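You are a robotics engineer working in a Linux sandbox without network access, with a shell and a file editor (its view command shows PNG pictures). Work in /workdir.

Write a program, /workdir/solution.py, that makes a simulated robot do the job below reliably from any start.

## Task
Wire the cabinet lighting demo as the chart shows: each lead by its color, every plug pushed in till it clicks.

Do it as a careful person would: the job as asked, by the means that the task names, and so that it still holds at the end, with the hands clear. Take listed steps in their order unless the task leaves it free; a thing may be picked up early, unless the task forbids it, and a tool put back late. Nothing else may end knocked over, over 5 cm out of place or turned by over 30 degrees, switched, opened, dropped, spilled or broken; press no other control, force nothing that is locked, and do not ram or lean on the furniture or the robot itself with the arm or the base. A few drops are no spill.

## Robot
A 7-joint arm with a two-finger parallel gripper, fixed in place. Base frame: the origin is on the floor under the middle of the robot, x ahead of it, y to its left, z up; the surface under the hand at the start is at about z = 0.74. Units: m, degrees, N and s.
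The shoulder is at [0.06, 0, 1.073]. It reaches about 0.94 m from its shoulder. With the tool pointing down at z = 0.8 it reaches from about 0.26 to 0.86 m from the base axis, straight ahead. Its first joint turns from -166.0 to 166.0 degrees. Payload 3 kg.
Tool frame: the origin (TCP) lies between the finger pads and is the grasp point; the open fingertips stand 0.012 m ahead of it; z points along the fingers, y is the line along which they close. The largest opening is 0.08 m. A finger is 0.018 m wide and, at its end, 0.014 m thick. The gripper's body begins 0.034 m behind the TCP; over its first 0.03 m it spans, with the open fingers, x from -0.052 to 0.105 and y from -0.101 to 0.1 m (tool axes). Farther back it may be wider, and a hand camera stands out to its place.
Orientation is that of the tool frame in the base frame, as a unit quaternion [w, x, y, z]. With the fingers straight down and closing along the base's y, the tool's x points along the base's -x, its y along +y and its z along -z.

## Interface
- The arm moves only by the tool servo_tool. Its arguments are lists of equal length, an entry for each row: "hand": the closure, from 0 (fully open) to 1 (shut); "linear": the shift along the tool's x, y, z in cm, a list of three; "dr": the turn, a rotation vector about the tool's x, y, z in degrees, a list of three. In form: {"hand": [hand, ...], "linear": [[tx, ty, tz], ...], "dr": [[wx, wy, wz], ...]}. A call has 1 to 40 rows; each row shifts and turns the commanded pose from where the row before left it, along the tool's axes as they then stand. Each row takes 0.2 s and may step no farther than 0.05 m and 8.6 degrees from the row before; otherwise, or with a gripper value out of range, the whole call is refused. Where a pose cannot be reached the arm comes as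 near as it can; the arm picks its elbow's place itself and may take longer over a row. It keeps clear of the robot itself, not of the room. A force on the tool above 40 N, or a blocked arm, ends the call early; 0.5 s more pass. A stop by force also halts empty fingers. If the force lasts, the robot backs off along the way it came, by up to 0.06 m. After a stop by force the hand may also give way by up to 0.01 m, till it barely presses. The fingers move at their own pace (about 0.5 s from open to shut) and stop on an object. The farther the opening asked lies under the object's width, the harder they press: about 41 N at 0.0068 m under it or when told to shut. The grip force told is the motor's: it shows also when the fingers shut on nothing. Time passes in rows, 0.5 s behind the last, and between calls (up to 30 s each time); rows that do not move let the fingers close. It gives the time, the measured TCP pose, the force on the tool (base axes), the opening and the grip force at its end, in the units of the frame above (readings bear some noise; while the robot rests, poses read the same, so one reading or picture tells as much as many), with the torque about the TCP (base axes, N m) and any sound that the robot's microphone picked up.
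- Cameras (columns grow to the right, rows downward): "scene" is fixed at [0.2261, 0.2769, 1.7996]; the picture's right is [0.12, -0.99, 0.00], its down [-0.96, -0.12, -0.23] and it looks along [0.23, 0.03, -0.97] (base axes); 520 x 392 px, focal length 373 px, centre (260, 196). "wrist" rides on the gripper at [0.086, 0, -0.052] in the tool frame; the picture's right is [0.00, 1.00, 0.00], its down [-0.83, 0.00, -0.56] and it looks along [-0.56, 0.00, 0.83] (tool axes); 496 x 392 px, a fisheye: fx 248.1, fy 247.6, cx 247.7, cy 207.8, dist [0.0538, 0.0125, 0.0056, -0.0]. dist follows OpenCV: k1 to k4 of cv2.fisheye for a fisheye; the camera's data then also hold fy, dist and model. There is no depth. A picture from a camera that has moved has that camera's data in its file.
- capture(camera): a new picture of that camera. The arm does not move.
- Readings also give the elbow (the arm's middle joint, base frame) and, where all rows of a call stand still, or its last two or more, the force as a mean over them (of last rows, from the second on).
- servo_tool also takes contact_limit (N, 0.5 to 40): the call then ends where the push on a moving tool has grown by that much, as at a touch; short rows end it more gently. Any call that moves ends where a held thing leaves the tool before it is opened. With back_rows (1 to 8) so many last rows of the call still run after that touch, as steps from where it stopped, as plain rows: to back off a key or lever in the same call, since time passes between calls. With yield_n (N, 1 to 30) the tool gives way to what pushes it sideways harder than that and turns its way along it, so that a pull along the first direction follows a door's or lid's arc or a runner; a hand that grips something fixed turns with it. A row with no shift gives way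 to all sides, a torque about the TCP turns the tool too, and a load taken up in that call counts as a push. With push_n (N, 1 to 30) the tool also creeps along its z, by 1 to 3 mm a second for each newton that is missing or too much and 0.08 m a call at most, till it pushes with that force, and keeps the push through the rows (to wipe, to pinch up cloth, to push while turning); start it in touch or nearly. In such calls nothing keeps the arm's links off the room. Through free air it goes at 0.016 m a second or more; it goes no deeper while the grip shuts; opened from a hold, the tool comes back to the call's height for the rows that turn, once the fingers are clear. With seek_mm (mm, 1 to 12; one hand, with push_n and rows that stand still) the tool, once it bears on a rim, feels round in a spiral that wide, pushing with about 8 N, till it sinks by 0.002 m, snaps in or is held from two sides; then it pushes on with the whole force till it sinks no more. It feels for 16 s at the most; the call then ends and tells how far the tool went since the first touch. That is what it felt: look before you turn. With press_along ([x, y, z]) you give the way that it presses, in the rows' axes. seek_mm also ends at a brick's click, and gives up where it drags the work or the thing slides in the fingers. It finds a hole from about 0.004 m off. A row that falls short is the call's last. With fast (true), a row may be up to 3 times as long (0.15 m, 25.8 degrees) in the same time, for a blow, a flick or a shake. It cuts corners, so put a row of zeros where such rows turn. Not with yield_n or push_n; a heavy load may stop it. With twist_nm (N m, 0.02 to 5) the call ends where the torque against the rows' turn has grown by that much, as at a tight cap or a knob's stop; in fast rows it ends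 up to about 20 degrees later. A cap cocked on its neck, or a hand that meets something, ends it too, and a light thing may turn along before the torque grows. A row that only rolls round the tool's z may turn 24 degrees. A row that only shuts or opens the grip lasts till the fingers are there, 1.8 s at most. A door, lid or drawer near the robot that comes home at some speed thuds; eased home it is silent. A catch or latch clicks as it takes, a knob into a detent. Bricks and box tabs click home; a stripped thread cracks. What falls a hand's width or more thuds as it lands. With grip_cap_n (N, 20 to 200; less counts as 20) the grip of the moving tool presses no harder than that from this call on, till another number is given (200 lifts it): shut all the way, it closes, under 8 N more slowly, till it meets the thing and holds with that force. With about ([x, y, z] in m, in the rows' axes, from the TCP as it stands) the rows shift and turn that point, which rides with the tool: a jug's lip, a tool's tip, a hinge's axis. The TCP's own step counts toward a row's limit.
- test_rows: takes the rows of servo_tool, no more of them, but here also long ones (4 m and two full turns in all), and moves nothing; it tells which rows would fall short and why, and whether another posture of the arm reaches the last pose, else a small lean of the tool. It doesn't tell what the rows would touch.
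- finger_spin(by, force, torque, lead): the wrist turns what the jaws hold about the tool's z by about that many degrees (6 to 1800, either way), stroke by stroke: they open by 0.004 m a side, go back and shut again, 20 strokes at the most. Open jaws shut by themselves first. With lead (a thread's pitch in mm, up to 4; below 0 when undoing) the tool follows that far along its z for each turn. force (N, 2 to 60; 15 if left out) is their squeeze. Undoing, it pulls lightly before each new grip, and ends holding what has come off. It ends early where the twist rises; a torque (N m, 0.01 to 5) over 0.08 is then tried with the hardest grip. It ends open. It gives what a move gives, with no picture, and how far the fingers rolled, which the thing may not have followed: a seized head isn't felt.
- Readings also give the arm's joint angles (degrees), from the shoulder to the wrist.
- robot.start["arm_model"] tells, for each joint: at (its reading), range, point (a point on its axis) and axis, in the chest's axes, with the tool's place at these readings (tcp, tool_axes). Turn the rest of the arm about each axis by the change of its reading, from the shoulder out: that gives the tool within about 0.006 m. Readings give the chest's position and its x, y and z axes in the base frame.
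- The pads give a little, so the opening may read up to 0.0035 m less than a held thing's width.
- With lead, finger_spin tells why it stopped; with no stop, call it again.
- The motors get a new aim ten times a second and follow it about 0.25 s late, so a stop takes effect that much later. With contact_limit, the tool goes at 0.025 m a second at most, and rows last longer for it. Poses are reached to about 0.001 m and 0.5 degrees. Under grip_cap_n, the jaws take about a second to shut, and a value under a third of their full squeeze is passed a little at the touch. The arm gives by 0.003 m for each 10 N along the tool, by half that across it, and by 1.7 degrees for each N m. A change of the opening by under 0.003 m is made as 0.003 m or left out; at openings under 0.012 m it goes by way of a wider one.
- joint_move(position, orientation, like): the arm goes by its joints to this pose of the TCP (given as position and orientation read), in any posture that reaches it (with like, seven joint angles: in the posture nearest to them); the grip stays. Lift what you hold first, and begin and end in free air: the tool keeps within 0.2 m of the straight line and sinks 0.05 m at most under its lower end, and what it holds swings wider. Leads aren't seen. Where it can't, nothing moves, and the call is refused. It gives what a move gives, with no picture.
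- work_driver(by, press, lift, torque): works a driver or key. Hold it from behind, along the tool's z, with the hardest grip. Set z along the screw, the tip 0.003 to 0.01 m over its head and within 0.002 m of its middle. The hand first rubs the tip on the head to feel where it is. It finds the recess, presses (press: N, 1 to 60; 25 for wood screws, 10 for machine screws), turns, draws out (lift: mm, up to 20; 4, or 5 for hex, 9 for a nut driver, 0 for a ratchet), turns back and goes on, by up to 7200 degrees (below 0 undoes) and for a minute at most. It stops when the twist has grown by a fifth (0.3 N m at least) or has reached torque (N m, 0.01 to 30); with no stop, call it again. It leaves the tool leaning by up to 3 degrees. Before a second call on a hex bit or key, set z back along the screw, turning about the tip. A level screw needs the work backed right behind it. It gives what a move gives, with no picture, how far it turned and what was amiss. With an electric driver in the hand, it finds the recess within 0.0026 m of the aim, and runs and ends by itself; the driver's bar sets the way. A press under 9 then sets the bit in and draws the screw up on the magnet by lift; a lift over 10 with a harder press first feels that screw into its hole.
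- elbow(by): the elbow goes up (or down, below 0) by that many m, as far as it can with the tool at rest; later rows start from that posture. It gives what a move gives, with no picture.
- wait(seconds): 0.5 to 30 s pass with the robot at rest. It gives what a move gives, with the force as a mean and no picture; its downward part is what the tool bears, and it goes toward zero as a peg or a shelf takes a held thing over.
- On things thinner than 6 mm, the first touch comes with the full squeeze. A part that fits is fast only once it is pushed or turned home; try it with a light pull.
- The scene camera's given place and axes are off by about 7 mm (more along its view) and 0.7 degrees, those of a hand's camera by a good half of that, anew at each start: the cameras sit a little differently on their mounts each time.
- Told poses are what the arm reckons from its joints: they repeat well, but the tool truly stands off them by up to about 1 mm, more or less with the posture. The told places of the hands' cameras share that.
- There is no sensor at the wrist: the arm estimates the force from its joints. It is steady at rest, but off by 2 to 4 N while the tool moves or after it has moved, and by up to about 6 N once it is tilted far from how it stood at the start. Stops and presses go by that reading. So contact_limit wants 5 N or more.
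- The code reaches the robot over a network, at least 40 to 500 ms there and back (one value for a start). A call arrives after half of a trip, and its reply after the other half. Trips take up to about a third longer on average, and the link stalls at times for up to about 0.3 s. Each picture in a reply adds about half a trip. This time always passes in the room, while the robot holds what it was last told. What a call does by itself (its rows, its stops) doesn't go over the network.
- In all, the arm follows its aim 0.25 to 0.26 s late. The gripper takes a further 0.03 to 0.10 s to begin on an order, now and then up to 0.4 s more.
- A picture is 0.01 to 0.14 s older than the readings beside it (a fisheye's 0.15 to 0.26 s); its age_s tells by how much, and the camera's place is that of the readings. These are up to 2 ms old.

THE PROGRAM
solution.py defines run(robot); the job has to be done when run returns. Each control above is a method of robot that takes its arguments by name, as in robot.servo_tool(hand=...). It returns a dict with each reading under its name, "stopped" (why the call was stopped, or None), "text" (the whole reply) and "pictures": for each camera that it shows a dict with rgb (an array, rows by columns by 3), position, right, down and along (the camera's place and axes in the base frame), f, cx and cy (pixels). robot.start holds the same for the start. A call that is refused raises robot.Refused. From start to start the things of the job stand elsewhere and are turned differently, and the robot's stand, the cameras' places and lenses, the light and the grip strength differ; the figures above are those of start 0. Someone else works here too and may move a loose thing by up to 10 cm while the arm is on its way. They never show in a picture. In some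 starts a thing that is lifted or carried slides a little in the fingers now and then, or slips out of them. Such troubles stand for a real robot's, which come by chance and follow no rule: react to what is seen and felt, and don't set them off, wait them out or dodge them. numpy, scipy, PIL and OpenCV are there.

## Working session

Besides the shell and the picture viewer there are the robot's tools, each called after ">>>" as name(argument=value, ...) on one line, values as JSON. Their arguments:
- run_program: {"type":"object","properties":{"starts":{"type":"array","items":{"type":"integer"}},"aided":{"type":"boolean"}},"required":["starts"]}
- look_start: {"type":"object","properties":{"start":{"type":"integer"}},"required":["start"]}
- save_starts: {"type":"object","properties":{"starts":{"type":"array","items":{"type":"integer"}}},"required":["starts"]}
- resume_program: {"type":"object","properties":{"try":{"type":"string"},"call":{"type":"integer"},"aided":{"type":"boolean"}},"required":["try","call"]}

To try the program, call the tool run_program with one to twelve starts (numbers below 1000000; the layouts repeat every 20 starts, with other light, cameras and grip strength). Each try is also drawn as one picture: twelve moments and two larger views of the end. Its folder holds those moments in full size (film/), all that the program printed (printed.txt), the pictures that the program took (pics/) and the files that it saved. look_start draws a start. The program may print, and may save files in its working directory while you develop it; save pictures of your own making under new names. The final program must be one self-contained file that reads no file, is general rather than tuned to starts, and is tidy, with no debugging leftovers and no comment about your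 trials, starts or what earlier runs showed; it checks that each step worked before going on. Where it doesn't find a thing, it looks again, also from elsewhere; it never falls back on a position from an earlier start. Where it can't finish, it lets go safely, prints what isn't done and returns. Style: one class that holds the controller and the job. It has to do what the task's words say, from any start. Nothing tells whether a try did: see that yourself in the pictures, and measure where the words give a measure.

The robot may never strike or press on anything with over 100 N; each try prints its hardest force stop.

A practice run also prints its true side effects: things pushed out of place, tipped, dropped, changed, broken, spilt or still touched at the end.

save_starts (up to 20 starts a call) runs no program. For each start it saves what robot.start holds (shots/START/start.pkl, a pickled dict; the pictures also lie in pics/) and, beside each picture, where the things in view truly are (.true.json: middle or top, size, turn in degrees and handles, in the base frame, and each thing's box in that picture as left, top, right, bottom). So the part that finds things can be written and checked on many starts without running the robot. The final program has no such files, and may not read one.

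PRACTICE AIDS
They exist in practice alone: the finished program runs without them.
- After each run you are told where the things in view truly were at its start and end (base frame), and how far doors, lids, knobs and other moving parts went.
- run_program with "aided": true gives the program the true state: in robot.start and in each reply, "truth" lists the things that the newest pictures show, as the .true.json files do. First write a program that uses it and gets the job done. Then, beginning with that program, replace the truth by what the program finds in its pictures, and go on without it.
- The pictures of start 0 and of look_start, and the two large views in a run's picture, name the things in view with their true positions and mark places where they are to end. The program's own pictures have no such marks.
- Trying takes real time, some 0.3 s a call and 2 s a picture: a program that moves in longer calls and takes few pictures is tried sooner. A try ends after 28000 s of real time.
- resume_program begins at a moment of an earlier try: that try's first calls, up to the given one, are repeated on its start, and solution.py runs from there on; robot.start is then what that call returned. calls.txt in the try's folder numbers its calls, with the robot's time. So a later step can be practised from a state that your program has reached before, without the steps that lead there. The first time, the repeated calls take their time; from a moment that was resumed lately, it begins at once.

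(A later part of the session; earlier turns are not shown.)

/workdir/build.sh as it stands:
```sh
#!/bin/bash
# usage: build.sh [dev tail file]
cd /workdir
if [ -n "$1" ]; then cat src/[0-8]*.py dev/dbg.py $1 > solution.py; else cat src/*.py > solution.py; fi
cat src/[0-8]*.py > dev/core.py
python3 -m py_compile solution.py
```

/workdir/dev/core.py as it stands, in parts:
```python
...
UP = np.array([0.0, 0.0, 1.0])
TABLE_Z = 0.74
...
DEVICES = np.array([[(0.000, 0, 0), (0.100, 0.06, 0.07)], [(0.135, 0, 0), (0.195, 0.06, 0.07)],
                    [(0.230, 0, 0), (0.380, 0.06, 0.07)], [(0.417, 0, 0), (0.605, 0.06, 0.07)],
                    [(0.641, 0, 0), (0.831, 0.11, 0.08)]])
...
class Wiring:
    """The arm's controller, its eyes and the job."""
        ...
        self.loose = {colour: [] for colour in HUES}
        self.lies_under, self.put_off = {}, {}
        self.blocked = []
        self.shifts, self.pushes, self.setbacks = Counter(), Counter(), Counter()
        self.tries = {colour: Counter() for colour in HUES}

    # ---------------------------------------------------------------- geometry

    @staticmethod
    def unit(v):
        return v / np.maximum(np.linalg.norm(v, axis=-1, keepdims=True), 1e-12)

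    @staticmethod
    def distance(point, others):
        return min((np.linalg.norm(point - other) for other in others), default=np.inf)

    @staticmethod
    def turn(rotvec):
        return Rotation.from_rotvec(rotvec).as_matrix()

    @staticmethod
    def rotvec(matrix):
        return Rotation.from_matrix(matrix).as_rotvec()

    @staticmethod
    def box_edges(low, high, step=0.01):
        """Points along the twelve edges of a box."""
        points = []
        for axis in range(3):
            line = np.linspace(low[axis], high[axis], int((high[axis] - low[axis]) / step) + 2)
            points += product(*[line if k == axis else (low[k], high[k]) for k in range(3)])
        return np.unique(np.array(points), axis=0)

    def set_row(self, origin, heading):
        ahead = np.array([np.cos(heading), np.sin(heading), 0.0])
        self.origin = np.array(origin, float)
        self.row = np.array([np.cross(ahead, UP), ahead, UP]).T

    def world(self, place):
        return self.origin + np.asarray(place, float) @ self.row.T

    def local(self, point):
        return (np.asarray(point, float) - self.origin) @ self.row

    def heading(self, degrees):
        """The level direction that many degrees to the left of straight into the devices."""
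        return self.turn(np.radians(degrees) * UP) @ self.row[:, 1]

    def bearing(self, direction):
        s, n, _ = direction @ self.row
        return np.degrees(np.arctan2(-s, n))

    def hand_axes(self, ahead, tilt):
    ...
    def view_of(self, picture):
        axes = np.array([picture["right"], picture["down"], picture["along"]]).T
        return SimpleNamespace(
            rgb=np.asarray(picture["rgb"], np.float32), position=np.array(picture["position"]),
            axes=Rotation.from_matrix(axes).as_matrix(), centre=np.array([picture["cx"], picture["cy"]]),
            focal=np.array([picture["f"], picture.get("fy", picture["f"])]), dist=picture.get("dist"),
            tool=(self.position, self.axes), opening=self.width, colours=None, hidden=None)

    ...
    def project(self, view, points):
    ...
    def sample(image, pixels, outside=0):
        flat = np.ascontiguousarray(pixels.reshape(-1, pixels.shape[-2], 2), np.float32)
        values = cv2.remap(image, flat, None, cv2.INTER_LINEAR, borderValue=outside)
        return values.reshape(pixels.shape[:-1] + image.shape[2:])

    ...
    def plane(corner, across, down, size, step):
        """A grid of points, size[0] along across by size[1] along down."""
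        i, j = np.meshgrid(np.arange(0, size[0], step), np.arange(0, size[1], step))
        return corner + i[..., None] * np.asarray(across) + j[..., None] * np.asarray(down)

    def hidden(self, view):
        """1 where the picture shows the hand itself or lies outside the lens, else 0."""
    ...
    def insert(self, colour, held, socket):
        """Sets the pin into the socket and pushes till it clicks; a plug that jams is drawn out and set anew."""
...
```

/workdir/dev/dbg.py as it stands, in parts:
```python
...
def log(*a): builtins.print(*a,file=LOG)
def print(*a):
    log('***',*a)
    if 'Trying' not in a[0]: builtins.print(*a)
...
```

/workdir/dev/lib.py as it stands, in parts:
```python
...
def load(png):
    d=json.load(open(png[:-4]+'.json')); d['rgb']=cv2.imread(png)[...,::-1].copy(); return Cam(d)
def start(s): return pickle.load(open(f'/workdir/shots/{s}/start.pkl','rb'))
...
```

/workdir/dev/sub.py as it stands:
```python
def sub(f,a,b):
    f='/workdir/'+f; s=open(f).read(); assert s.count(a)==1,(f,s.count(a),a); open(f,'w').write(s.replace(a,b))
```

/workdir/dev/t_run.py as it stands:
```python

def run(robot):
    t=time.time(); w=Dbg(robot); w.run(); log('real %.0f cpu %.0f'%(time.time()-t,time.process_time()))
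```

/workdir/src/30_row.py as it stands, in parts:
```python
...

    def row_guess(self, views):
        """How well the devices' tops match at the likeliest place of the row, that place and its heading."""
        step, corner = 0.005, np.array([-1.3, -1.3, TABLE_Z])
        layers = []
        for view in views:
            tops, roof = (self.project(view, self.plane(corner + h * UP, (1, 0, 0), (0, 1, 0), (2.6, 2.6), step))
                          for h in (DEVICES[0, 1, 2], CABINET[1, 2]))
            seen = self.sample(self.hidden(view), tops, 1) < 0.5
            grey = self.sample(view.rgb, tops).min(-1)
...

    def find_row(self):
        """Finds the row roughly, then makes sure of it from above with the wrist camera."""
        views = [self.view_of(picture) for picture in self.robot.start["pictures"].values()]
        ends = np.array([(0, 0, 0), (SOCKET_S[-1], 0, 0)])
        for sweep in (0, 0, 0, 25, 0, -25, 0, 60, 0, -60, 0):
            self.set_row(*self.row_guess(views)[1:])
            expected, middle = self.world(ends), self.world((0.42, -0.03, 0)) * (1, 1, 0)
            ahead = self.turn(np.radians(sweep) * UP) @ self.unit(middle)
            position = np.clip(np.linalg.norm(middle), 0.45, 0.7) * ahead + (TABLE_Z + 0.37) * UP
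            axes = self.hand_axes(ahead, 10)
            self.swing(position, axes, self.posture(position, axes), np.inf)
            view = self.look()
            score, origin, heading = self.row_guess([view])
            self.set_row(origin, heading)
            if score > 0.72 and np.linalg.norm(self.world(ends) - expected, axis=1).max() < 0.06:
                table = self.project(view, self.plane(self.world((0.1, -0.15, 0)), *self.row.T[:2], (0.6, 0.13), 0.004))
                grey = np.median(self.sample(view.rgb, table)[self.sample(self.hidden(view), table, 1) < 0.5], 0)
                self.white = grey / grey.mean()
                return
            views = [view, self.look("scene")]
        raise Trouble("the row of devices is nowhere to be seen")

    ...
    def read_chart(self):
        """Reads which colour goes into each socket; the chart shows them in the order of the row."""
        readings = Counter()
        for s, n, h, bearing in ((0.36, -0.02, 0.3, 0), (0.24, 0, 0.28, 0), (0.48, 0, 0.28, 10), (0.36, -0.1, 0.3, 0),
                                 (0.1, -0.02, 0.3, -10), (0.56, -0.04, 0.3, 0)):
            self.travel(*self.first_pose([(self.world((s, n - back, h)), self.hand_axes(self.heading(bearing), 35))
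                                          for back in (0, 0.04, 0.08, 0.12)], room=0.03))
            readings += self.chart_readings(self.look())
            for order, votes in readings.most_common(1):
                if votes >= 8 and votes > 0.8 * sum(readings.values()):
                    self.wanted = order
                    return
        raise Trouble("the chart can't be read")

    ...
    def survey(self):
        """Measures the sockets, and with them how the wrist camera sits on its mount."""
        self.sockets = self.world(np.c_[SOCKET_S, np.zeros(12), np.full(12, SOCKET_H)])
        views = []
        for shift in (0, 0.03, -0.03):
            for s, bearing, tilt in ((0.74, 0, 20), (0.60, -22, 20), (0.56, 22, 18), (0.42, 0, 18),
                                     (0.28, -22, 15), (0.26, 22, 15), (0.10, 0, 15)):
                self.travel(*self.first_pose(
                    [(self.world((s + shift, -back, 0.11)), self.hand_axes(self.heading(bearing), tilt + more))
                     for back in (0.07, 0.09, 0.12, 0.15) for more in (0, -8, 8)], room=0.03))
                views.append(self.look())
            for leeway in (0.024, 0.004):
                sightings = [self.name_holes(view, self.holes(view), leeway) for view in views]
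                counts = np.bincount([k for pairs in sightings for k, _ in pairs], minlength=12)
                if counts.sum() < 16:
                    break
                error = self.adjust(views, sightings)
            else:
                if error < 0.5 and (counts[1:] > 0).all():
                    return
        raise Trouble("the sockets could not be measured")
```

View /workdir/dev/g.png

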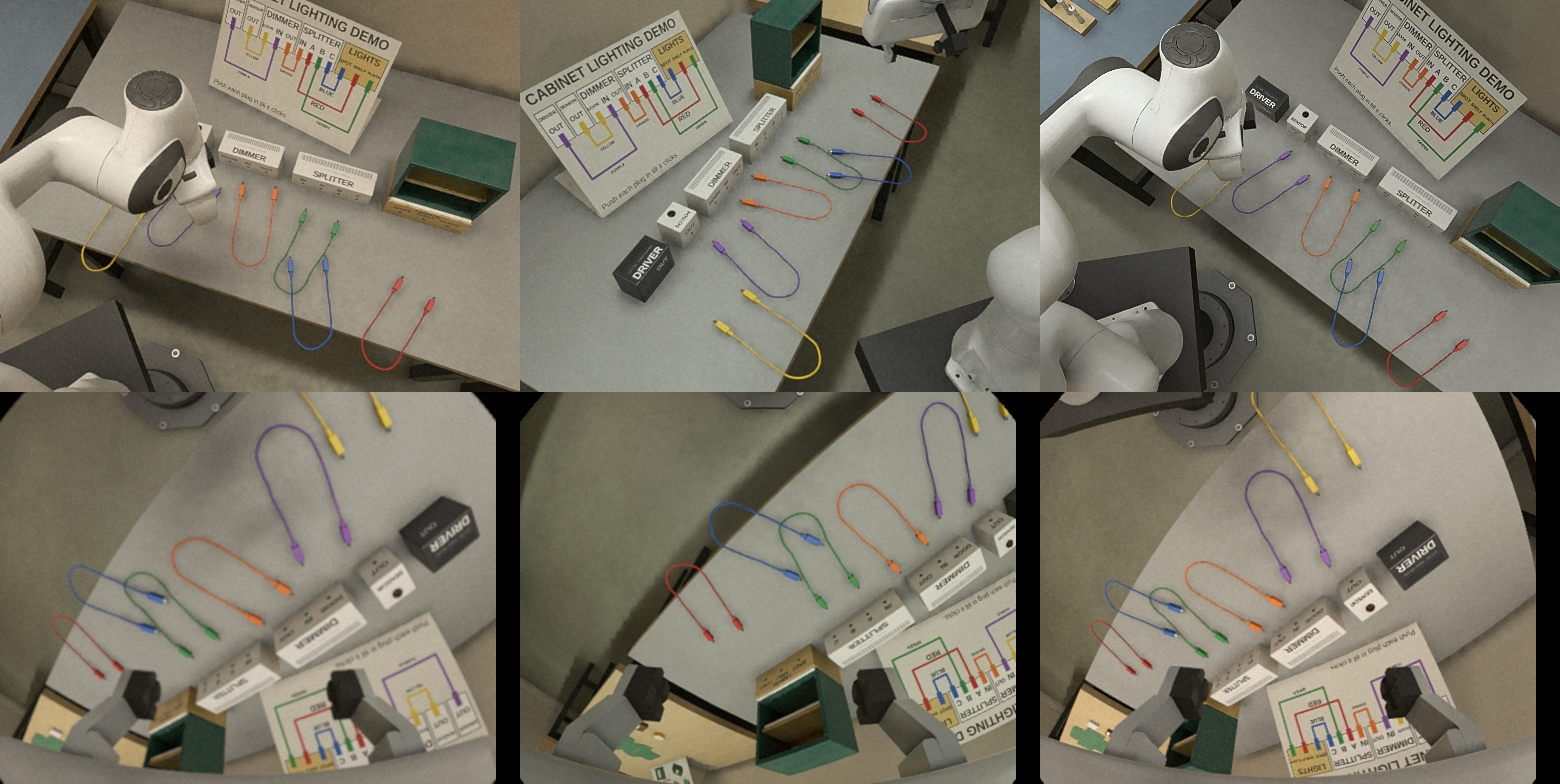

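```bash
cd /workdir/dev; cat > rowset.py <<'EOF'
from off import *
import re
T={}
for d in sorted(glob.glob('/workdir/runs/02[234]_start*')):
    m=[l for l in open(d+'/log.txt') if l.startswith('adjust')]
    if m:
        g=re.search(r'\[([^\[]*)\] (\S+)$',m[-1].strip()); T[int(d.split('start')[1])%20]=(np.array(g[1].split(),float),np.radians(float(g[2])))
w=Wiring(SimpleNamespace(start=start(0),Refused=RuntimeError))
D={}
def wrist_tool(p):
    A=np.array([p['right'],p['down'],p['along']]).T; M=np.array([[0,1,0],[-0.83,0,-0.56],[-0.56,0,0.83]]).T; M=Rot.from_matrix(M).as_matrix()
    R=Rot.from_matrix(A).as_matrix()@M.T; return np.array(p['position'])-R@np.array([0.086,0,-0.052]),R
for d in sorted(glob.glob('/workdir/runs/*_start*'))+glob.glob('/workdir/shots/*'):
    try: s=int(d.split('start')[-1].split('/')[-1])
    except: continue
    if s in D and len(D[s])==3: continue
    try:
        V=[]
        for c in ('scene','wrist'):
            p=json.load(open(f'{d}/pics/000_{c}.json')); p['rgb']=cv2.imread(f'{d}/pics/000_{c}.png')[...,::-1]
            v=w.view_of(p); v.rgb=v.rgb.astype(np.uint8)
            if c=='wrist': v.tool=wrist_tool(p)
            V.append(v)
        if os.path.exists(d+'/v001.pkl') and open(d+'/log.txt').read().startswith('row'):
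            q=pickle.load(open(d+'/v001.pkl','rb'))[0]; V.append(SimpleNamespace(**q))
        D[s]=V
    except Exception as e: print(d,e)
pickle.dump((T,D),open('rowset.pkl','wb')); print(len(T),len(D),sum(len(v)==3 for v in D.values()))
EOF
python3 rowset.py 2>&1 | tail -5; nproc
cat > rowt.py <<'EOF'
from off import *
import sys
from multiprocessing import Pool
T,D=pickle.load(open('rowset.pkl','rb'))
w=Wiring(SimpleNamespace(start=start(0),Refused=RuntimeError))
cv2.setNumThreads(1)
def maps(v,heads,P):
    step, corner = 0.005, np.array([-1.3, -1.3, TABLE_Z])
    v.rgb=v.rgb.astype(np.float32)
    tops=w.project(v, w.plane(corner + 0.07 * UP, (1, 0, 0), (0, 1, 0), (2.6, 2.6), step))
    seen=(w.sample(w.hidden(v), tops, 1) < 0.5).astype(np.float32)
    grey=np.log(w.sample(cv2.GaussianBlur(v.rgb,(0,0),0.6), tops).min(-1)+10)
    grey[seen<0.5]=np.log(np.median(v.rgb.min(-1))+10)
    s, n = np.meshgrid(np.arange(-0.03, 0.635, step), np.arange(-0.02, 0.08, step))
    out=[]
    for heading in heads:
        ahead = np.array([np.cos(heading), np.sin(heading)]); right = np.array([ahead[1], -ahead[0]])
        st = 0.3 * ahead - right
        warp = np.c_[right, ahead, (st - corner[:2]) / step]
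        g=cv2.warpAffine(grey, warp, (360, 140),flags=cv2.INTER_LINEAR | cv2.WARP_INVERSE_MAP, borderMode=cv2.BORDER_REPLICATE)
        out.append((score(g,P),st,right,ahead))
    return out
def score(g,P):
    H,W=g.shape[0]-20,g.shape[1]-133
    k=np.array([-.5,-.5,0,.5,.5],np.float32); b=np.ones(9,np.float32)/9
    ds=np.clip(cv2.sepFilter2D(g,-1,k,b)/P['c'],-1,1); dn=np.clip(cv2.sepFilter2D(g,-1,b,k)/P['c'],-1,1)
    at=lambda im,s,n: im[round((n+0.02)/0.005):,round((s+0.03)/0.005):][:H,:W]
    t=[]
    for lo,hi in DEVICES[1:4]:
        t+=[P['e']*at(ds,lo[0],0.03),-P['e']*at(ds,hi[0],0.03)]
        for s in np.linspace(lo[0]+0.025,hi[0]-0.025,round((hi[0]-lo[0])/0.05)): t+=[at(dn,s,0),-P['b']*at(dn,s,0.06)]
    m=cv2.blur(g,(15,9))
    tot=6*P['e']+8+8*P['b']+P['d']
    return (sum(t)+P['d']*np.clip((at(m,0.3,0.03)-at(m,0.05,0.03))/0.7,-1,1))/tot
def one(a):
    s,P=a; o,h=T[s%20]; R=[]
    heads=np.radians(np.arange(-150,150,1.5))
    for v in D[s]:
        tr=fa=-9
        for hd,(sc,st,right,ahead) in zip(heads,maps(v,heads,P)):
            if abs(hd-h)<0.11:
                j,i=np.indices(sc.shape); pl=st+(i[...,None]*0.005+0.03)*right+(j[...,None]*0.005+0.02)*ahead+0.35*right
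                near=np.linalg.norm(pl-(o[:2]+0.35*np.array([np.sin(h),-np.cos(h)])),axis=-1)<0.04
                if near.any(): tr=max(tr,sc[near].max())
                fa=max(fa,sc[~near].max())
            else: fa=max(fa,sc.max())
        R.append((tr,fa))
    return s,R
if __name__=='__main__':
  for P in eval(sys.argv[1]):
    with Pool(8) as p: R=dict(p.map(one,[(s,P) for s in D]))
    print(P)
    for k,name in enumerate(('scene','wrist','verify')):
        A=np.array([r[k] for r in R.values() if len(r)>k]); print(' ',name,'true pct',np.percentile(A[:,0],[0,2,10,50,90]).round(2),'false',np.percentile(A[:,1],[10,50,90,100]).round(2),'lost',(A[:,0]<A[:,1]).sum(),len(A))
    m=sorted((round(float(max(r[0][0],r[1][0])-max(r[0][1],r[1][1])),2),s) for s,r in R.items()); print('  margins',m[:6], np.round(R[233],2).tolist())
EOF
time python3 rowt.py "[dict(c=0.1,e=1.5,b=0.5,d=4),dict(c=0.2,e=1.5,b=0.5,d=4),dict(c=0.1,e=2,b=1,d=6)]"
```

```text
/workdir/runs/009_start5 [Errno 2] No such file or directory: '/workdir/runs/009_start5/log.txt'
/workdir/runs/009_start6 [Errno 2] No such file or directory: '/workdir/runs/009_start6/log.txt'
/workdir/runs/009_start7 [Errno 2] No such file or directory: '/workdir/runs/009_start7/log.txt'
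/workdir/runs/009_start9 [Errno 2] No such file or directory: '/workdir/runs/009_start9/log.txt'
20 158 114
2
{'c': 0.1, 'e': 1.5, 'b': 0.5, 'd': 4}
  scene true pct [0.6  0.77 0.95 1.   1.  ] false [0.7  0.75 0.83 0.96] lost 3 158
  wrist true pct [0.35 0.46 0.59 0.94 1.  ] false [0.68 0.78 0.86 0.91] lost 29 158
  verify true pct [0.93 0.98 0.99 1.   1.  ] false [0.71 0.74 0.78 0.81] lost 0 114
  margins [(0.04, 39), (0.04, 157), (0.07, 7), (0.08, 55), (0.08, 70), (0.08, 1006)] [[0.75, 0.75], [1.0, 0.8100000023841858], [0.9300000071525574, 0.6100000143051147]]
{'c': 0.2, 'e': 1.5, 'b': 0.5, 'd': 4}
  scene true pct [0.57 0.73 0.91 1.   1.  ] false [0.65 0.7  0.78 0.87] lost 2 158
  wrist true pct [0.33 0.43 0.53 0.9  0.99] false [0.62 0.72 0.78 0.82] lost 27 158
  verify true pct [0.89 0.94 0.97 0.99 1.  ] false [0.65 0.68 0.71 0.74] lost 0 114
  margins [(0.07, 39), (0.1, 74), (0.12, 3), (0.12, 7), (0.12, 70), (0.12, 157)] [[0.7200000286102295, 0.6299999952316284], [0.9900000095367432, 0.7599999904632568], [0.8899999856948853, 0.5600000023841858]]
{'c': 0.1, 'e': 2, 'b': 1, 'd': 6}
  scene true pct [0.55 0.78 0.94 1.   1.  ] false [0.7  0.75 0.84 0.96] lost 2 158
  wrist true pct [0.33 0.44 0.58 0.93 1.  ] false [0.68 0.78 0.84 0.91] lost 27 158
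  verify true pct [0.91 0.97 0.99 1.   1.  ] false [0.69 0.73 0.77 0.82] lost 0 114
  margins [(0.04, 157), (0.05, 7), (0.05, 39), (0.07, 1006), (0.08, 55), (0.08, 70)] [[0.7300000190734863, 0.7200000286102295], [1.0, 0.7900000214576721], [0.9100000262260437, 0.5600000023841858]]
real	2m10.516s
user	4m11.183s
sys	0m6.433s
```

```bash
cd /workdir; python3 - <<'EOF'
s=open('src/30_row.py').read()
a=s.index('    def row_guess'); b=s.index('    def find_row')
new='''    @staticmethod
    def row_match(grey, step):
        """How well the devices' tops match a plan view for each place of the row's origin; 1 is the most."""
        edge, band = np.array([-0.5, -0.5, 0, 0.5, 0.5], np.float32), np.full(9, 1 / 9, np.float32)
        rise_s, rise_n = (np.tanh(cv2.sepFilter2D(grey, -1, *kernels) / 0.15) for kernels in ((edge, band), (band, edge)))
        shade = cv2.blur(grey, (15, 9))
        rows, columns = np.array(grey.shape) - np.ceil(DEVICES[3, 1, 1::-1] / step).astype(int)

        def at(image, s, n):
            return image[round(n / step):, round(s / step):][:rows, :columns]

        driver, dimmer = DEVICES[[0, 2], :, :2].mean(1)
        terms = [(4, np.clip((at(shade, *dimmer) - at(shade, *driver)) / 0.7, -1, 1))]
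        for (left, front, _), (right, back, _) in DEVICES[1:4]:
            terms += [(1.5, at(rise_s, left, back / 2)), (1.5, -at(rise_s, right, back / 2))]
            for s in np.linspace(left + 0.025, right - 0.025, round((right - left) / 0.05)):
                terms += [(1, at(rise_n, s, front)), (0.5, -at(rise_n, s, back))]
        return sum(weight * term for weight, term in terms) / sum(weight for weight, _ in terms)

    def row_guess(self, view):
        """How well the devices' tops match at the likeliest place of the row, that place and its heading."""
        step, corner = 0.005, np.array([-1.3, -1.3, TABLE_Z])
        tops = self.project(view, self.plane(corner + DEVICES[0, 1, 2] * UP, (1, 0, 0), (0, 1, 0), (2.6, 2.6), step))
        grey = self.sample(cv2.GaussianBlur(view.rgb, (0, 0), 0.6), tops).min(-1)
        grey[self.sample(self.hidden(view), tops, 1) > 0.5] = np.median(view.rgb.min(-1))
        grey, guesses = np.log(grey + 10), []
        for heading in np.radians(np.arange(-150, 150, 1.0)):
            ahead = np.array([np.cos(heading), np.sin(heading)])
            right = np.array([ahead[1], -ahead[0]])
            start = 0.3 * ahead - right
            plan = cv2.warpAffine(grey, np.c_[right, ahead, (start - corner[:2]) / step], (360, 140),
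                                  flags=cv2.INTER_LINEAR | cv2.WARP_INVERSE_MAP, borderMode=cv2.BORDER_REPLICATE)
            _, score, _, (i, j) = cv2.minMaxLoc(self.row_match(plan, step))
            guesses.append((score, np.r_[start + step * (i * right + j * ahead), TABLE_Z], heading))
        return max(guesses, key=lambda guess: guess[0])

'''
s=s[:a]+new+s[b:]
s=s.replace("self.set_row(*self.row_guess(views)[1:])","self.set_row(*max(map(self.row_guess, views), key=lambda guess: guess[0])[1:])")
s=s.replace("self.row_guess([view])","self.row_guess(view)").replace("score > 0.72 and","score > 0.8 and")
open('src/30_row.py','w').write(s)
EOF
./build.sh dev/t_run.py; cd dev; cat > rowt2.py <<'EOF'
from off import *
import sys,time
from multiprocessing import Pool
T,D=pickle.load(open('rowset.pkl','rb'))
w=Wiring(SimpleNamespace(start=start(0),Refused=RuntimeError))
cv2.setNumThreads(1)
ends=np.array([(0,0,0),(0.79,0,0)])
def one(s):
    R=[]
    w.set_row(*T[s%20]); E=w.world(ends)
    for v in D[s]:
        v.rgb=v.rgb.astype(np.float32)
        sc,o,h=w.row_guess(v); w.set_row(o,h); R.append((sc,np.linalg.norm((w.world(ends)-E)[:,:2],axis=1).max()))
    return s,R
t=time.time()
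with Pool(2) as p: R=dict(p.map(one,list(D)))
print(time.time()-t)
F=np.array([max(r[:2]) for r in R.values()]); print('first: score',np.percentile(F[:,0],[0,2,10,50]).round(2),'err',np.percentile(F[:,1],[50,90,98,100]).round(3))
F=np.array([r[2] for r in R.values() if len(r)>2]); print('verify: score',np.percentile(F[:,0],[0,2,10,50]).round(2),'err',np.percentile(F[:,1],[50,90,98,100]).round(3))
print('false',sorted([round(x[0],2) for r in R.values() for x in r if x[1]>0.08])[-10:])
print([(s,np.round(r,3).tolist()) for s,r in R.items() if max(r[:2])[1]>0.04 or (len(r)>2 and (r[2][1]>0.014 or r[2][0]<0.88))])
EOF
python3 rowt2.py
```

```text
65.93560457229614
first: score [0.87 0.93 0.97 0.98] err [0.014 0.024 0.031 0.041]
verify: score [0.89 0.93 0.95 0.97] err [0.009 0.015 0.018 0.021]
false [0.66, 0.66, 0.66, 0.67, 0.67, 0.67, 0.68, 0.68, 0.68, 0.72]
[(1, [[0.949, 0.032], [0.903, 0.019], [0.982, 0.018]]), (7, [[0.968, 0.027], [0.965, 0.013], [0.975, 0.017]]), (30, [[0.98, 0.012], [0.689, 0.02], [0.962, 0.015]]), (56, [[0.985, 0.02], [0.94, 0.019], [0.981, 0.016]]), (40, [[0.98, 0.01], [0.98, 0.014], [0.957, 0.015]]), (64, [[0.982, 0.006], [0.659, 0.017], [0.978, 0.016]]), (70, [[0.971, 0.041], [0.965, 0.016], [0.974, 0.016]]), (81, [[0.99, 0.013], [0.627, 0.174], [0.983, 0.018]]), (82, [[0.729, 0.025], [0.972, 0.013], [0.956, 0.016]]), (89, [[0.983, 0.01], [0.976, 0.022], [0.973, 0.018]]), (93, [[0.982, 0.028], [0.648, 0.035], [0.975, 0.021]]), (157, [[0.869, 0.054], [0.982, 0.019], [0.944, 0.014]]), (210, [[0.981, 0.013], [0.963, 0.012], [0.97, 0.015]]), (231, [[0.981, 0.008], [0.76, 0.049], [0.976, 0.017]])]
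```

```bash
cd /workdir/dev; cat > rowt3.py <<'EOF'
from off import *
import sys,time,re
from multiprocessing import Pool
T,D=pickle.load(open('rowset.pkl','rb'))
w=Wiring(SimpleNamespace(start=start(0),Refused=RuntimeError))
cv2.setNumThreads(1)
ends=np.array([(0,0,0),(0.79,0,0)])
def err(s,o,h):
    w.set_row(o,h); E=w.world(ends); w.set_row(*T[s%20]); return (w.local(E)-ends)[:,:2].ravel()*1e3
def one(s):
    v=D[s][2]; v.rgb=v.rgb.astype(np.float32)
    return err(s,*w.row_guess(v)[1:])
with Pool(2) as p: R=np.array(p.map(one,[s for s in D if len(D[s])>2 and s!=233]))
print('new',R.mean(0).round(1),R.std(0).round(1),np.abs(R).max(0).round(1))
O=[]
for d in glob.glob('/workdir/runs/0[12]*_start*/log.txt'):
    L=[l for l in open(d) if l.startswith('row')]
    if len(L)>1 and '233' not in d:
        m=re.search(r'\[(.*)\] (\S+)',L[-1]); O.append(err(int(d.split('start')[1].split('/')[0]),np.array(m[1].split(),float),np.radians(float(m[2]))))
R=np.array(O); print('old',R.mean(0).round(1),R.std(0).round(1),np.abs(R).max(0).round(1))
EOF
python3 rowt3.py
```

```text
new [ 0.9  1.3  0.8 -6.2] [4.  5.3 4.  6. ] [10.9 11.9 10.9 20.5]
old [ 3.3 -0.   3.3  0.8] [4.5 4.7 4.5 5.4] [15.4 16.8 15.4 23.9]
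```

```bash
cd /workdir; for f in runs/01[5-9]*/log.txt runs/02*/log.txt; do grep "^chart" $f | tr '\n' ' ' | sed "s/chart //g; s/'pyypoorgbbrg', //g"; echo; done | tr -d '[]()' | sort -n | tr '\n' '|'
```

```text
|  'pbyypoorgbrg', 7 63 |3  85 |16 |30 |52 |54, 'pybypoorgbrg', 5 |55 |57, 'pybypoorgbrg', 2 |59 |59, 'pybypoorgbrg', 6 |63, 'pybypoorgbrg', 5 |67 |70 |70 |70, 'pybypoorgbrg', 4 |71 |72 |74 |74 |74 |75 |76 |76, 'pybypoorgbrg', 7 |77, 'pybypoorgbrg', 1 |77, 'pybypoorgbrg', 5 |78 |78 |78 |78 |78, 'pybypoorgbrg', 3 |79 |79, 'pybypoorgbrg', 1 |79, 'pybypoorgbrg', 5 |80 |81 |81 |81 |81, 'yypoorgbbrgp', 5 |82 |82 |82 |82 |82 |82, 'pybypoorgbrg', 4 |82, 'yypoorgbbrgp', 3 |83 |83 |83, 'pybypoorgbrg', 3 |83, 'yypoorgbbrgp', 4 |84 |84 |84, 'pybypoorgbrg', 1 |85, 'yypoorgbbrgp', 6 |86 |86 |86, 'yypoorgbbrgp', 10 |87 |87 |87, 'yypoorgbbrgp', 1 |87, 'yypoorgbbrgp', 1 |88 |88 |88 |88, 'yypoorgbbrgp', 3 |89 |89 |89 |89 |89 |89 |90, 'yypoorgbbrgp', 1 |90, 'yypoorgbbrgp', 1 |91 |91 |91 |91 |91, 'yypoorgbbrgp', 1 |91, 'yypoorgbbrgp', 1 |92 |92 |93 |93 |93, 'yypoorgbbrgp', 2 |93, 'yypoorgbbrgp', 3 |94 |94, 'yypoorgbbrgp', 7 |95 |95 |95, 'yypoorgbbrgp', 10 |96 |97 |97 |100 |101 |102 |103, 'yypoorgbbrgp', 1 |103, 'yypoorgbbrgp', 4 |104 |105 |105 |105 |105 |105, 'yypoorgbbrgp', 3 |106 |108, 'yypoorgbbrgp', 1 |109 |111, 'yypoorgbbrgp', 4 |121 |
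```

```bash
cd /workdir; python3 - <<'EOF'
import sys; sys.path.insert(0,'dev')
from sub import sub
f='src/30_row.py'
sub(f,"votes >= 8 and","votes >= 30 and")
sub(f,"for leeway in (0.024, 0.004):","for leeway in (0.028, 0.004):")
sub(f,'''        rise_s, rise_n = (np.tanh(cv2.sepFilter2D(grey, -1, *kernels) / 0.15) for kernels in ((edge, band), (band, edge)))
''','''        rise_s = np.tanh(cv2.sepFilter2D(grey, -1, edge, band) / 0.15)
        rise_n = np.tanh(cv2.sepFilter2D(grey, -1, band, edge) / 0.15)
''')
EOF
./build.sh dev/t_run.py; dev/sum.sh 024 14 | grep -v "STOP.*w 0.01[01].\? F.*0.0[34].\? \?\]" | cut -c1-140; df -h /workdir | tail -1
```

```text
== 024_start223 real 1017 cpu 16 tows 2 rakes 0 asides 3 pushes 7 seeks 5 OK
== 024_start224 real 1221 cpu 22 tows 2 rakes 0 asides 3 pushes 12 seeks 3 OK
 STOP t412 row 11: F chg ask w 0.0242 F [-0.5, -0.9, 0.5] [ 0.419 -0.2 0.016]
*** Trying again: the fingers met something on their way down.
 push [-0.3 10.2 -0.2] -> [-0.4 10.2 -0.2] 2.5s [-2. -4. -0.] NO SNAP
 push [-0. 9.8 -0.1] -> [-0. 10. -0.1] 2.8s [ 1. -1. -1.] NO SNAP
 push [-0.8 9.9 0.1] -> [-1. 10. 0.1] 2.8s [ 2. -2. -0.] NO SNAP
== 024_start225 real 1123 cpu 17 tows 5 rakes 0 asides 2 pushes 12 seeks 0 OK
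 hold v45 d [-1.1 -1.6 2.7] [-0.1 1. 0.2] fit 0.78 w 0.0111 F [ 1. -1. 1.]
== 024_start226 real 1395 cpu 20 tows 3 rakes 0 asides 4 pushes 11 seeks 3 OK
 seek [ 0.3 1.6 -0.3] -> [0.4 5. 1.4] 17.3s [-2. -7. -0.] NO SNAP
 seat 0 v88 [ 0.2 -1.9 -0. ] b1 fit 0.88 rel 2.72
 seat 0 v89 [ 0.3 -1.5 -0. ] b0 fit 0.88 rel 2.33
 push [-0.6 8.5 0.2] -> [-0.8 9.7 -0.1] 3.4s [-3. -2. 4.] NO SNAP
== 024_start227 real 1234 cpu 18 tows 2 rakes 0 asides 2 pushes 12 seeks 3 OK
 seek [-0.1 1. -0.3] -> [-0.1 8.9 0.1] 10.1s [-2. -8. 1.] NO SNAP
 STOP t590 row 10: F chg ask w 0.0242 F [-0.9, -0.7, 2.7] [ 0.433 -0.208 0.016]
*** Trying again: the fingers met something on their way down.
 hold v71 d [-0.9 -0. 1.8] [-0. 7.2 -0.1] fit 0.84 w 0.011 F [-3. -1. -0.]
 seat 11 v72 [-0.2 -1.1 -0.3] b-0 fit 0.76 rel 0.52
 seat 11 v73 [-0.3 -1.2 -0.2] b-0 fit 0.75 rel 0.55
 seat 5 v79 [-0.1 -1.4 -0.2] b-0 fit 0.88 rel 1.69
 seat 5 v85 [-0.1 -1.6 -0.2] b0 fit 0.86 rel 1.88
 push [ 0.3 8.4 -0.2] -> [ 0.1 8.6 -0.2] 2.6s [-1. -0. 4.] NO SNAP
 seat 5 v86 [ 0.3 -1. -0.1] b0 fit 0.88 rel 1.29
 seat 11 v87 [ 0.2 -0.8 -0.4] b-1 fit 0.67 rel 0.18
  ... 18
== 024_start230 real 1094 cpu 16 tows 1 rakes 0 asides 3 pushes 11 seeks 2 OK
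 push [-0.4 10.6 -0. ] -> [-0.5 10.9 -0. ] 2.5s [ -4. -19. 5.] NO SNAP
== 024_start231 real 884 cpu 14 tows 0 rakes 0 asides 2 pushes 10 seeks 3 OK
 push [-0.3 10.3 -0.5] -> [-0.4 10.4 -0.5] 2.5s [ 0. -1. 4.] NO SNAP
== 024_start233 real 237 cpu 4 tows 0 rakes 0 asides 0 pushes 0 seeks 0 FAIL
*** Stopped: the sockets could not be measured. Not done: driver OUT, sensor OUT, dimmer DOOR, dimmer IN, dimmer OUT, splitter IN,
== 024_start236 real 1009 cpu 16 tows 2 rakes 0 asides 3 pushes 11 seeks 1 OK
 hold v44 d [-0.7 1.1 0.5] [-0.1 5.6 0. ] fit 0.85 w 0.0116 F [-2. 0. 1.]
 seat 11 v45 [ 0.1 -0.8 -0.2] b-0 fit 0.77 rel 0.24
== 024_start237 real 1189 cpu 18 tows 4 rakes 0 asides 3 pushes 11 seeks 3 OK
 seek [-0. 0.9 0.3] -> [ 0.1 6.1 -0. ] 14.6s [-1. -6. 2.] NO SNAP
 push [ 0.1 6.1 -0. ] -> [ 0.1 6.1 -0.1] 2.4s [-1. 0. 1.] NO SNAP
 STOP t405 row 11: F chg ask w 0.0109 F [-0.8, 2.2, 1.9] [ 0.234 -0.105 0.017]
 STOP t666 row 11: F chg ask w 0.0239 F [-2.7, -0.2, 6.4] [ 0.392 -0.219 0.015]
*** Trying again: the fingers met something on their way down.
== 024_start238 real 1045 cpu 15 tows 1 rakes 0 asides 4 pushes 9 seeks 3 OK
== 024_start250 real 1086 cpu 16 tows 1 rakes 0 asides 3 pushes 11 seeks 2 OK
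 seat 0 v83 [-0.4 -0.9 -0.1] b0 fit 0.88 rel 0.79
 push [-0.7 10.5 -0.5] -> [-0.8 10.8 -0.5] 2.6s [ -8. -21. 5.] NO SNAP
 seat 0 v97 [-0.6 -0.8 -0.2] b0 fit 0.89 rel 0.70
/dev/vda        252G   12G   70G  15% /
```

>>> save_starts(starts=[1040,1041,1042,1043,1044,1045,1046,1047,1048,1049,1050,1051,1052,1053,1054,1055,1056,1057,1058,1059])

```text
shots/1040: start.pkl, pics/000_scene.true.json, pics/000_wrist.true.json
shots/1041: start.pkl, pics/000_scene.true.json, pics/000_wrist.true.json
shots/1042: start.pkl, pics/000_scene.true.json, pics/000_wrist.true.json
shots/1043: start.pkl, pics/000_scene.true.json, pics/000_wrist.true.json
shots/1044: start.pkl, pics/000_scene.true.json, pics/000_wrist.true.json
shots/1045: start.pkl, pics/000_scene.true.json, pics/000_wrist.true.json
shots/1046: start.pkl, pics/000_scene.true.json, pics/000_wrist.true.json
shots/1047: start.pkl, pics/000_scene.true.json, pics/000_wrist.true.json
shots/1048: start.pkl, pics/000_scene.true.json, pics/000_wrist.true.json
shots/1049: start.pkl, pics/000_scene.true.json, pics/000_wrist.true.json
shots/1050: start.pkl, pics/000_scene.true.json, pics/000_wrist.true.json
shots/1051: start.pkl, pics/000_scene.true.json, pics/000_wrist.true.json
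shots/1052: start.pkl, pics/000_scene.true.json, pics/000_wrist.true.json
shots/1053: start.pkl, pics/000_scene.true.json, pics/000_wrist.true.json
shots/1054: start.pkl, pics/000_scene.true.json, pics/000_wrist.true.json
shots/1055: start.pkl, pics/000_scene.true.json, pics/000_wrist.true.json
shots/1056: start.pkl, pics/000_scene.true.json, pics/000_wrist.true.json
shots/1057: start.pkl, pics/000_scene.true.json, pics/000_wrist.true.json
shots/1058: start.pkl, pics/000_scene.true.json, pics/000_wrist.true.json
shots/1059: start.pkl, pics/000_scene.true.json, pics/000_wrist.true.json
```

>>> save_starts(starts=[1060,1061,1062,1063,1064,1065,1066,1067,1068,1069,1070,1071,1072,1073,1074,1075,1076,1077,1078,1079])

```text
shots/1060: start.pkl, pics/000_scene.true.json, pics/000_wrist.true.json
shots/1061: start.pkl, pics/000_scene.true.json, pics/000_wrist.true.json
shots/1062: start.pkl, pics/000_scene.true.json, pics/000_wrist.true.json
shots/1063: start.pkl, pics/000_scene.true.json, pics/000_wrist.true.json
shots/1064: start.pkl, pics/000_scene.true.json, pics/000_wrist.true.json
shots/1065: start.pkl, pics/000_scene.true.json, pics/000_wrist.true.json
shots/1066: start.pkl, pics/000_scene.true.json, pics/000_wrist.true.json
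shots/1067: start.pkl, pics/000_scene.true.json, pics/000_wrist.true.json
shots/1068: start.pkl, pics/000_scene.true.json, pics/000_wrist.true.json
shots/1069: start.pkl, pics/000_scene.true.json, pics/000_wrist.true.json
shots/1070: start.pkl, pics/000_scene.true.json, pics/000_wrist.true.json
shots/1071: start.pkl, pics/000_scene.true.json, pics/000_wrist.true.json
shots/1072: start.pkl, pics/000_scene.true.json, pics/000_wrist.true.json
shots/1073: start.pkl, pics/000_scene.true.json, pics/000_wrist.true.json
shots/1074: start.pkl, pics/000_scene.true.json, pics/000_wrist.true.json
shots/1075: start.pkl, pics/000_scene.true.json, pics/000_wrist.true.json
shots/1076: start.pkl, pics/000_scene.true.json, pics/000_wrist.true.json
shots/1077: start.pkl, pics/000_scene.true.json, pics/000_wrist.true.json
shots/1078: start.pkl, pics/000_scene.true.json, pics/000_wrist.true.json
shots/1079: start.pkl, pics/000_scene.true.json, pics/000_wrist.true.json
```

>>> save_starts(starts=[1080,1081,1082,1083,1084,1085,1086,1087,1088,1089,1090,1091,1092,1093,1094,1095,1096,1097,1098,1099])

```text
shots/1080: start.pkl, pics/000_scene.true.json, pics/000_wrist.true.json
shots/1081: start.pkl, pics/000_scene.true.json, pics/000_wrist.true.json
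shots/1082: start.pkl, pics/000_scene.true.json, pics/000_wrist.true.json
shots/1083: start.pkl, pics/000_scene.true.json, pics/000_wrist.true.json
shots/1084: start.pkl, pics/000_scene.true.json, pics/000_wrist.true.json
shots/1085: start.pkl, pics/000_scene.true.json, pics/000_wrist.true.json
shots/1086: start.pkl, pics/000_scene.true.json, pics/000_wrist.true.json
shots/1087: start.pkl, pics/000_scene.true.json, pics/000_wrist.true.json
shots/1088: start.pkl, pics/000_scene.true.json, pics/000_wrist.true.json
shots/1089: start.pkl, pics/000_scene.true.json, pics/000_wrist.true.json
shots/1090: start.pkl, pics/000_scene.true.json, pics/000_wrist.true.json
shots/1091: start.pkl, pics/000_scene.true.json, pics/000_wrist.true.json
shots/1092: start.pkl, pics/000_scene.true.json, pics/000_wrist.true.json
shots/1093: start.pkl, pics/000_scene.true.json, pics/000_wrist.true.json
shots/1094: start.pkl, pics/000_scene.true.json, pics/000_wrist.true.json
shots/1095: start.pkl, pics/000_scene.true.json, pics/000_wrist.true.json
shots/1096: start.pkl, pics/000_scene.true.json, pics/000_wrist.true.json
shots/1097: start.pkl, pics/000_scene.true.json, pics/000_wrist.true.json
shots/1098: start.pkl, pics/000_scene.true.json, pics/000_wrist.true.json
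shots/1099: start.pkl, pics/000_scene.true.json, pics/000_wrist.true.json
```

>>> save_starts(starts=[1100,1101,1102,1103,1104,1105,1106,1107,1108,1109,1110,1111,1112,1113,1114,1115,1116,1117,1118,1119])

```text
shots/1100: start.pkl, pics/000_scene.true.json, pics/000_wrist.true.json
shots/1101: start.pkl, pics/000_scene.true.json, pics/000_wrist.true.json
shots/1102: start.pkl, pics/000_scene.true.json, pics/000_wrist.true.json
shots/1103: start.pkl, pics/000_scene.true.json, pics/000_wrist.true.json
shots/1104: start.pkl, pics/000_scene.true.json, pics/000_wrist.true.json
shots/1105: start.pkl, pics/000_scene.true.json, pics/000_wrist.true.json
shots/1106: start.pkl, pics/000_scene.true.json, pics/000_wrist.true.json
shots/1107: start.pkl, pics/000_scene.true.json, pics/000_wrist.true.json
shots/1108: start.pkl, pics/000_scene.true.json, pics/000_wrist.true.json
shots/1109: start.pkl, pics/000_scene.true.json, pics/000_wrist.true.json
shots/1110: start.pkl, pics/000_scene.true.json, pics/000_wrist.true.json
shots/1111: start.pkl, pics/000_scene.true.json, pics/000_wrist.true.json
shots/1112: start.pkl, pics/000_scene.true.json, pics/000_wrist.true.json
shots/1113: start.pkl, pics/000_scene.true.json, pics/000_wrist.true.json
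shots/1114: start.pkl, pics/000_scene.true.json, pics/000_wrist.true.json
shots/1115: start.pkl, pics/000_scene.true.json, pics/000_wrist.true.json
shots/1116: start.pkl, pics/000_scene.true.json, pics/000_wrist.true.json
shots/1117: start.pkl, pics/000_scene.true.json, pics/000_wrist.true.json
shots/1118: start.pkl, pics/000_scene.true.json, pics/000_wrist.true.json
shots/1119: start.pkl, pics/000_scene.true.json, pics/000_wrist.true.json
```

>>> save_starts(starts=[1120,1121,1122,1123,1124,1125,1126,1127,1128,1129,1130,1131,1132,1133,1134,1135,1136,1137,1138,1139])

```text
shots/1120: start.pkl, pics/000_scene.true.json, pics/000_wrist.true.json
shots/1121: start.pkl, pics/000_scene.true.json, pics/000_wrist.true.json
shots/1122: start.pkl, pics/000_scene.true.json, pics/000_wrist.true.json
shots/1123: start.pkl, pics/000_scene.true.json, pics/000_wrist.true.json
shots/1124: start.pkl, pics/000_scene.true.json, pics/000_wrist.true.json
shots/1125: start.pkl, pics/000_scene.true.json, pics/000_wrist.true.json
shots/1126: start.pkl, pics/000_scene.true.json, pics/000_wrist.true.json
shots/1127: start.pkl, pics/000_scene.true.json, pics/000_wrist.true.json
shots/1128: start.pkl, pics/000_scene.true.json, pics/000_wrist.true.json
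shots/1129: start.pkl, pics/000_scene.true.json, pics/000_wrist.true.json
shots/1130: start.pkl, pics/000_scene.true.json, pics/000_wrist.true.json
shots/1131: start.pkl, pics/000_scene.true.json, pics/000_wrist.true.json
shots/1132: start.pkl, pics/000_scene.true.json, pics/000_wrist.true.json
shots/1133: start.pkl, pics/000_scene.true.json, pics/000_wrist.true.json
shots/1134: start.pkl, pics/000_scene.true.json, pics/000_wrist.true.json
shots/1135: start.pkl, pics/000_scene.true.json, pics/000_wrist.true.json
shots/1136: start.pkl, pics/000_scene.true.json, pics/000_wrist.true.json
shots/1137: start.pkl, pics/000_scene.true.json, pics/000_wrist.true.json
shots/1138: start.pkl, pics/000_scene.true.json, pics/000_wrist.true.json
shots/1139: start.pkl, pics/000_scene.true.json, pics/000_wrist.true.json
```

>>> save_starts(starts=[1140,1141,1142,1143,1144,1145,1146,1147,1148,1149,1150,1151,1152,1153,1154,1155,1156,1157,1158,1159])

```text
shots/1140: start.pkl, pics/000_scene.true.json, pics/000_wrist.true.json
shots/1141: start.pkl, pics/000_scene.true.json, pics/000_wrist.true.json
shots/1142: start.pkl, pics/000_scene.true.json, pics/000_wrist.true.json
shots/1143: start.pkl, pics/000_scene.true.json, pics/000_wrist.true.json
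shots/1144: start.pkl, pics/000_scene.true.json, pics/000_wrist.true.json
shots/1145: start.pkl, pics/000_scene.true.json, pics/000_wrist.true.json
shots/1146: start.pkl, pics/000_scene.true.json, pics/000_wrist.true.json
shots/1147: start.pkl, pics/000_scene.true.json, pics/000_wrist.true.json
shots/1148: start.pkl, pics/000_scene.true.json, pics/000_wrist.true.json
shots/1149: start.pkl, pics/000_scene.true.json, pics/000_wrist.true.json
shots/1150: start.pkl, pics/000_scene.true.json, pics/000_wrist.true.json
shots/1151: start.pkl, pics/000_scene.true.json, pics/000_wrist.true.json
shots/1152: start.pkl, pics/000_scene.true.json, pics/000_wrist.true.json
shots/1153: start.pkl, pics/000_scene.true.json, pics/000_wrist.true.json
shots/1154: start.pkl, pics/000_scene.true.json, pics/000_wrist.true.json
shots/1155: start.pkl, pics/000_scene.true.json, pics/000_wrist.true.json
shots/1156: start.pkl, pics/000_scene.true.json, pics/000_wrist.true.json
shots/1157: start.pkl, pics/000_scene.true.json, pics/000_wrist.true.json
shots/1158: start.pkl, pics/000_scene.true.json, pics/000_wrist.true.json
shots/1159: start.pkl, pics/000_scene.true.json, pics/000_wrist.true.json
```

>>> save_starts(starts=[1160,1161,1162,1163,1164,1165,1166,1167,1168,1169,1170,1171,1172,1173,1174,1175,1176,1177,1178,1179])

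```text
shots/1160: start.pkl, pics/000_scene.true.json, pics/000_wrist.true.json
shots/1161: start.pkl, pics/000_scene.true.json, pics/000_wrist.true.json
shots/1162: start.pkl, pics/000_scene.true.json, pics/000_wrist.true.json
shots/1163: start.pkl, pics/000_scene.true.json, pics/000_wrist.true.json
shots/1164: start.pkl, pics/000_scene.true.json, pics/000_wrist.true.json
shots/1165: start.pkl, pics/000_scene.true.json, pics/000_wrist.true.json
shots/1166: start.pkl, pics/000_scene.true.json, pics/000_wrist.true.json
shots/1167: start.pkl, pics/000_scene.true.json, pics/000_wrist.true.json
shots/1168: start.pkl, pics/000_scene.true.json, pics/000_wrist.true.json
shots/1169: start.pkl, pics/000_scene.true.json, pics/000_wrist.true.json
shots/1170: start.pkl, pics/000_scene.true.json, pics/000_wrist.true.json
shots/1171: start.pkl, pics/000_scene.true.json, pics/000_wrist.true.json
shots/1172: start.pkl, pics/000_scene.true.json, pics/000_wrist.true.json
shots/1173: start.pkl, pics/000_scene.true.json, pics/000_wrist.true.json
shots/1174: start.pkl, pics/000_scene.true.json, pics/000_wrist.true.json
shots/1175: start.pkl, pics/000_scene.true.json, pics/000_wrist.true.json
shots/1176: start.pkl, pics/000_scene.true.json, pics/000_wrist.true.json
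shots/1177: start.pkl, pics/000_scene.true.json, pics/000_wrist.true.json
shots/1178: start.pkl, pics/000_scene.true.json, pics/000_wrist.true.json
shots/1179: start.pkl, pics/000_scene.true.json, pics/000_wrist.true.json
```

>>> save_starts(starts=[1180,1181,1182,1183,1184,1185,1186,1187,1188,1189,1190,1191,1192,1193,1194,1195,1196,1197,1198,1199])

```text
shots/1180: start.pkl, pics/000_scene.true.json, pics/000_wrist.true.json
shots/1181: start.pkl, pics/000_scene.true.json, pics/000_wrist.true.json
shots/1182: start.pkl, pics/000_scene.true.json, pics/000_wrist.true.json
shots/1183: start.pkl, pics/000_scene.true.json, pics/000_wrist.true.json
shots/1184: start.pkl, pics/000_scene.true.json, pics/000_wrist.true.json
shots/1185: start.pkl, pics/000_scene.true.json, pics/000_wrist.true.json
shots/1186: start.pkl, pics/000_scene.true.json, pics/000_wrist.true.json
shots/1187: start.pkl, pics/000_scene.true.json, pics/000_wrist.true.json
shots/1188: start.pkl, pics/000_scene.true.json, pics/000_wrist.true.json
shots/1189: start.pkl, pics/000_scene.true.json, pics/000_wrist.true.json
shots/1190: start.pkl, pics/000_scene.true.json, pics/000_wrist.true.json
shots/1191: start.pkl, pics/000_scene.true.json, pics/000_wrist.true.json
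shots/1192: start.pkl, pics/000_scene.true.json, pics/000_wrist.true.json
shots/1193: start.pkl, pics/000_scene.true.json, pics/000_wrist.true.json
shots/1194: start.pkl, pics/000_scene.true.json, pics/000_wrist.true.json
shots/1195: start.pkl, pics/000_scene.true.json, pics/000_wrist.true.json
shots/1196: start.pkl, pics/000_scene.true.json, pics/000_wrist.true.json
shots/1197: start.pkl, pics/000_scene.true.json, pics/000_wrist.true.json
shots/1198: start.pkl, pics/000_scene.true.json, pics/000_wrist.true.json
shots/1199: start.pkl, pics/000_scene.true.json, pics/000_wrist.true.json
```

```bash
cd /workdir/dev; python3 rowset.py 2>&1 | tail -1; python3 rowt2.py | head -4; cat > light.py <<'EOF'
from off import *
T,D=pickle.load(open('rowset.pkl','rb'))
w=Wiring(SimpleNamespace(start=start(0),Refused=RuntimeError))
ran={int(d.split('start')[1].split('/')[0]) for d in glob.glob('/workdir/runs/0[12]*_start*/log.txt') if 'All twelve' in open(d).read()}
F={}
for s,V in D.items():
    v=V[1]; v.rgb=v.rgb.astype(np.float32); w.set_row(*T[s%20])
    px=w.project(v,w.plane(w.world((0.1,-0.2,0)),*w.row.T[:2],(0.6,0.18),0.002)); ok=w.sample(w.hidden(v),px,1)<0.5
    g=np.median(w.sample(v.rgb,px)[ok],0)
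    hp=v.rgb-cv2.GaussianBlur(v.rgb,(0,0),2); q=px[ok].round().astype(int).clip(0,[495,391])
    noise=np.median(np.abs(hp[q[:,1],q[:,0]]))*1.48
    y=cv2.GaussianBlur(v.rgb.mean(-1),(0,0),0.7); y2=cv2.GaussianBlur(y,(0,0),2.5)
    G=lambda y:np.hypot(cv2.Sobel(y,-1,1,0),cv2.Sobel(y,-1,0,1))
    g1,g2=G(y),G(y2); m=(g2>np.percentile(g2[100:300,60:430],95)); m[:100]=0;m[300:]=0;m[:,:60]=0;m[:,430:]=0
    sharp=np.percentile(g1[m]/g2[m],90)
    c=w.sample(v.rgb,px)[ok]/g*g.mean(); sat=np.percentile((c.max(-1)-c.min(-1))/(c.max(-1)+12),99)
    F[s]=(g.mean(),g[0]/g[1],g[2]/g[1],noise/g.mean(),sharp,sat)
S=np.array(list(F)); A=np.array(list(F.values())); R=np.isin(S,list(ran))
for k,n in enumerate('bright r/g b/g noise sharp sat'.split()):
    o=np.argsort(A[:,k]); f=lambda I:' '.join('%d%s:%.3g'%(S[i],'*'*int(R[i]),A[i,k]) for i in I)
    print(n,'| low',f(o[:6]),'| high',f(o[-6:]))
pickle.dump(F,open('light.pkl','wb'))
EOF
python3 light.py
```

```text
20 318 114
182.69323229789734
first: score [0.87 0.93 0.97 0.98] err [0.014 0.024 0.032 0.051]
verify: score [0.89 0.93 0.95 0.97] err [0.009 0.015 0.018 0.021]
false [0.68, 0.68, 0.68, 0.68, 0.68, 0.69, 0.69, 0.72, 0.72, 0.77]
bright | low 1022:122 1026:126 230*:126 72*:127 1179:128 19:129 | high 236*:185 1032:185 1107:187 1155:187 1035:189 47*:202
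r/g | low 1031:0.862 1166:0.923 1160:0.934 1026:0.941 1104:0.945 1174:0.949 | high 1181:1.09 72*:1.09 1060:1.1 1032:1.12 25*:1.13 1179:1.14
b/g | low 1032:0.85 2*:0.871 1179:0.877 25*:0.878 1079:0.88 72*:0.883 | high 1134:0.972 1166:0.979 1112:0.979 1118:0.982 19:1 1031:1
noise | low 127*:0.00587 47*:0.00605 1155:0.00612 1042:0.00651 1052:0.00667 21*:0.00673 | high 63*:0.0207 1027:0.0212 1127:0.0221 1053:0.0222 1174:0.0222 8:0.0233
sharp | low 86*:1.94 1191:1.96 209*:2.02 225*:2.02 1139:2.02 96*:2.04 | high 1042:2.97 1133:2.99 42*:2.99 238*:3.04 1094:3.07 1049:3.26
sat | low 1041:0.432 208*:0.463 1028:0.464 21*:0.465 62*:0.472 1032:0.474 | high 1031:0.62 1057:0.621 1121:0.622 87*:0.626 230*:0.626 8:0.629
```

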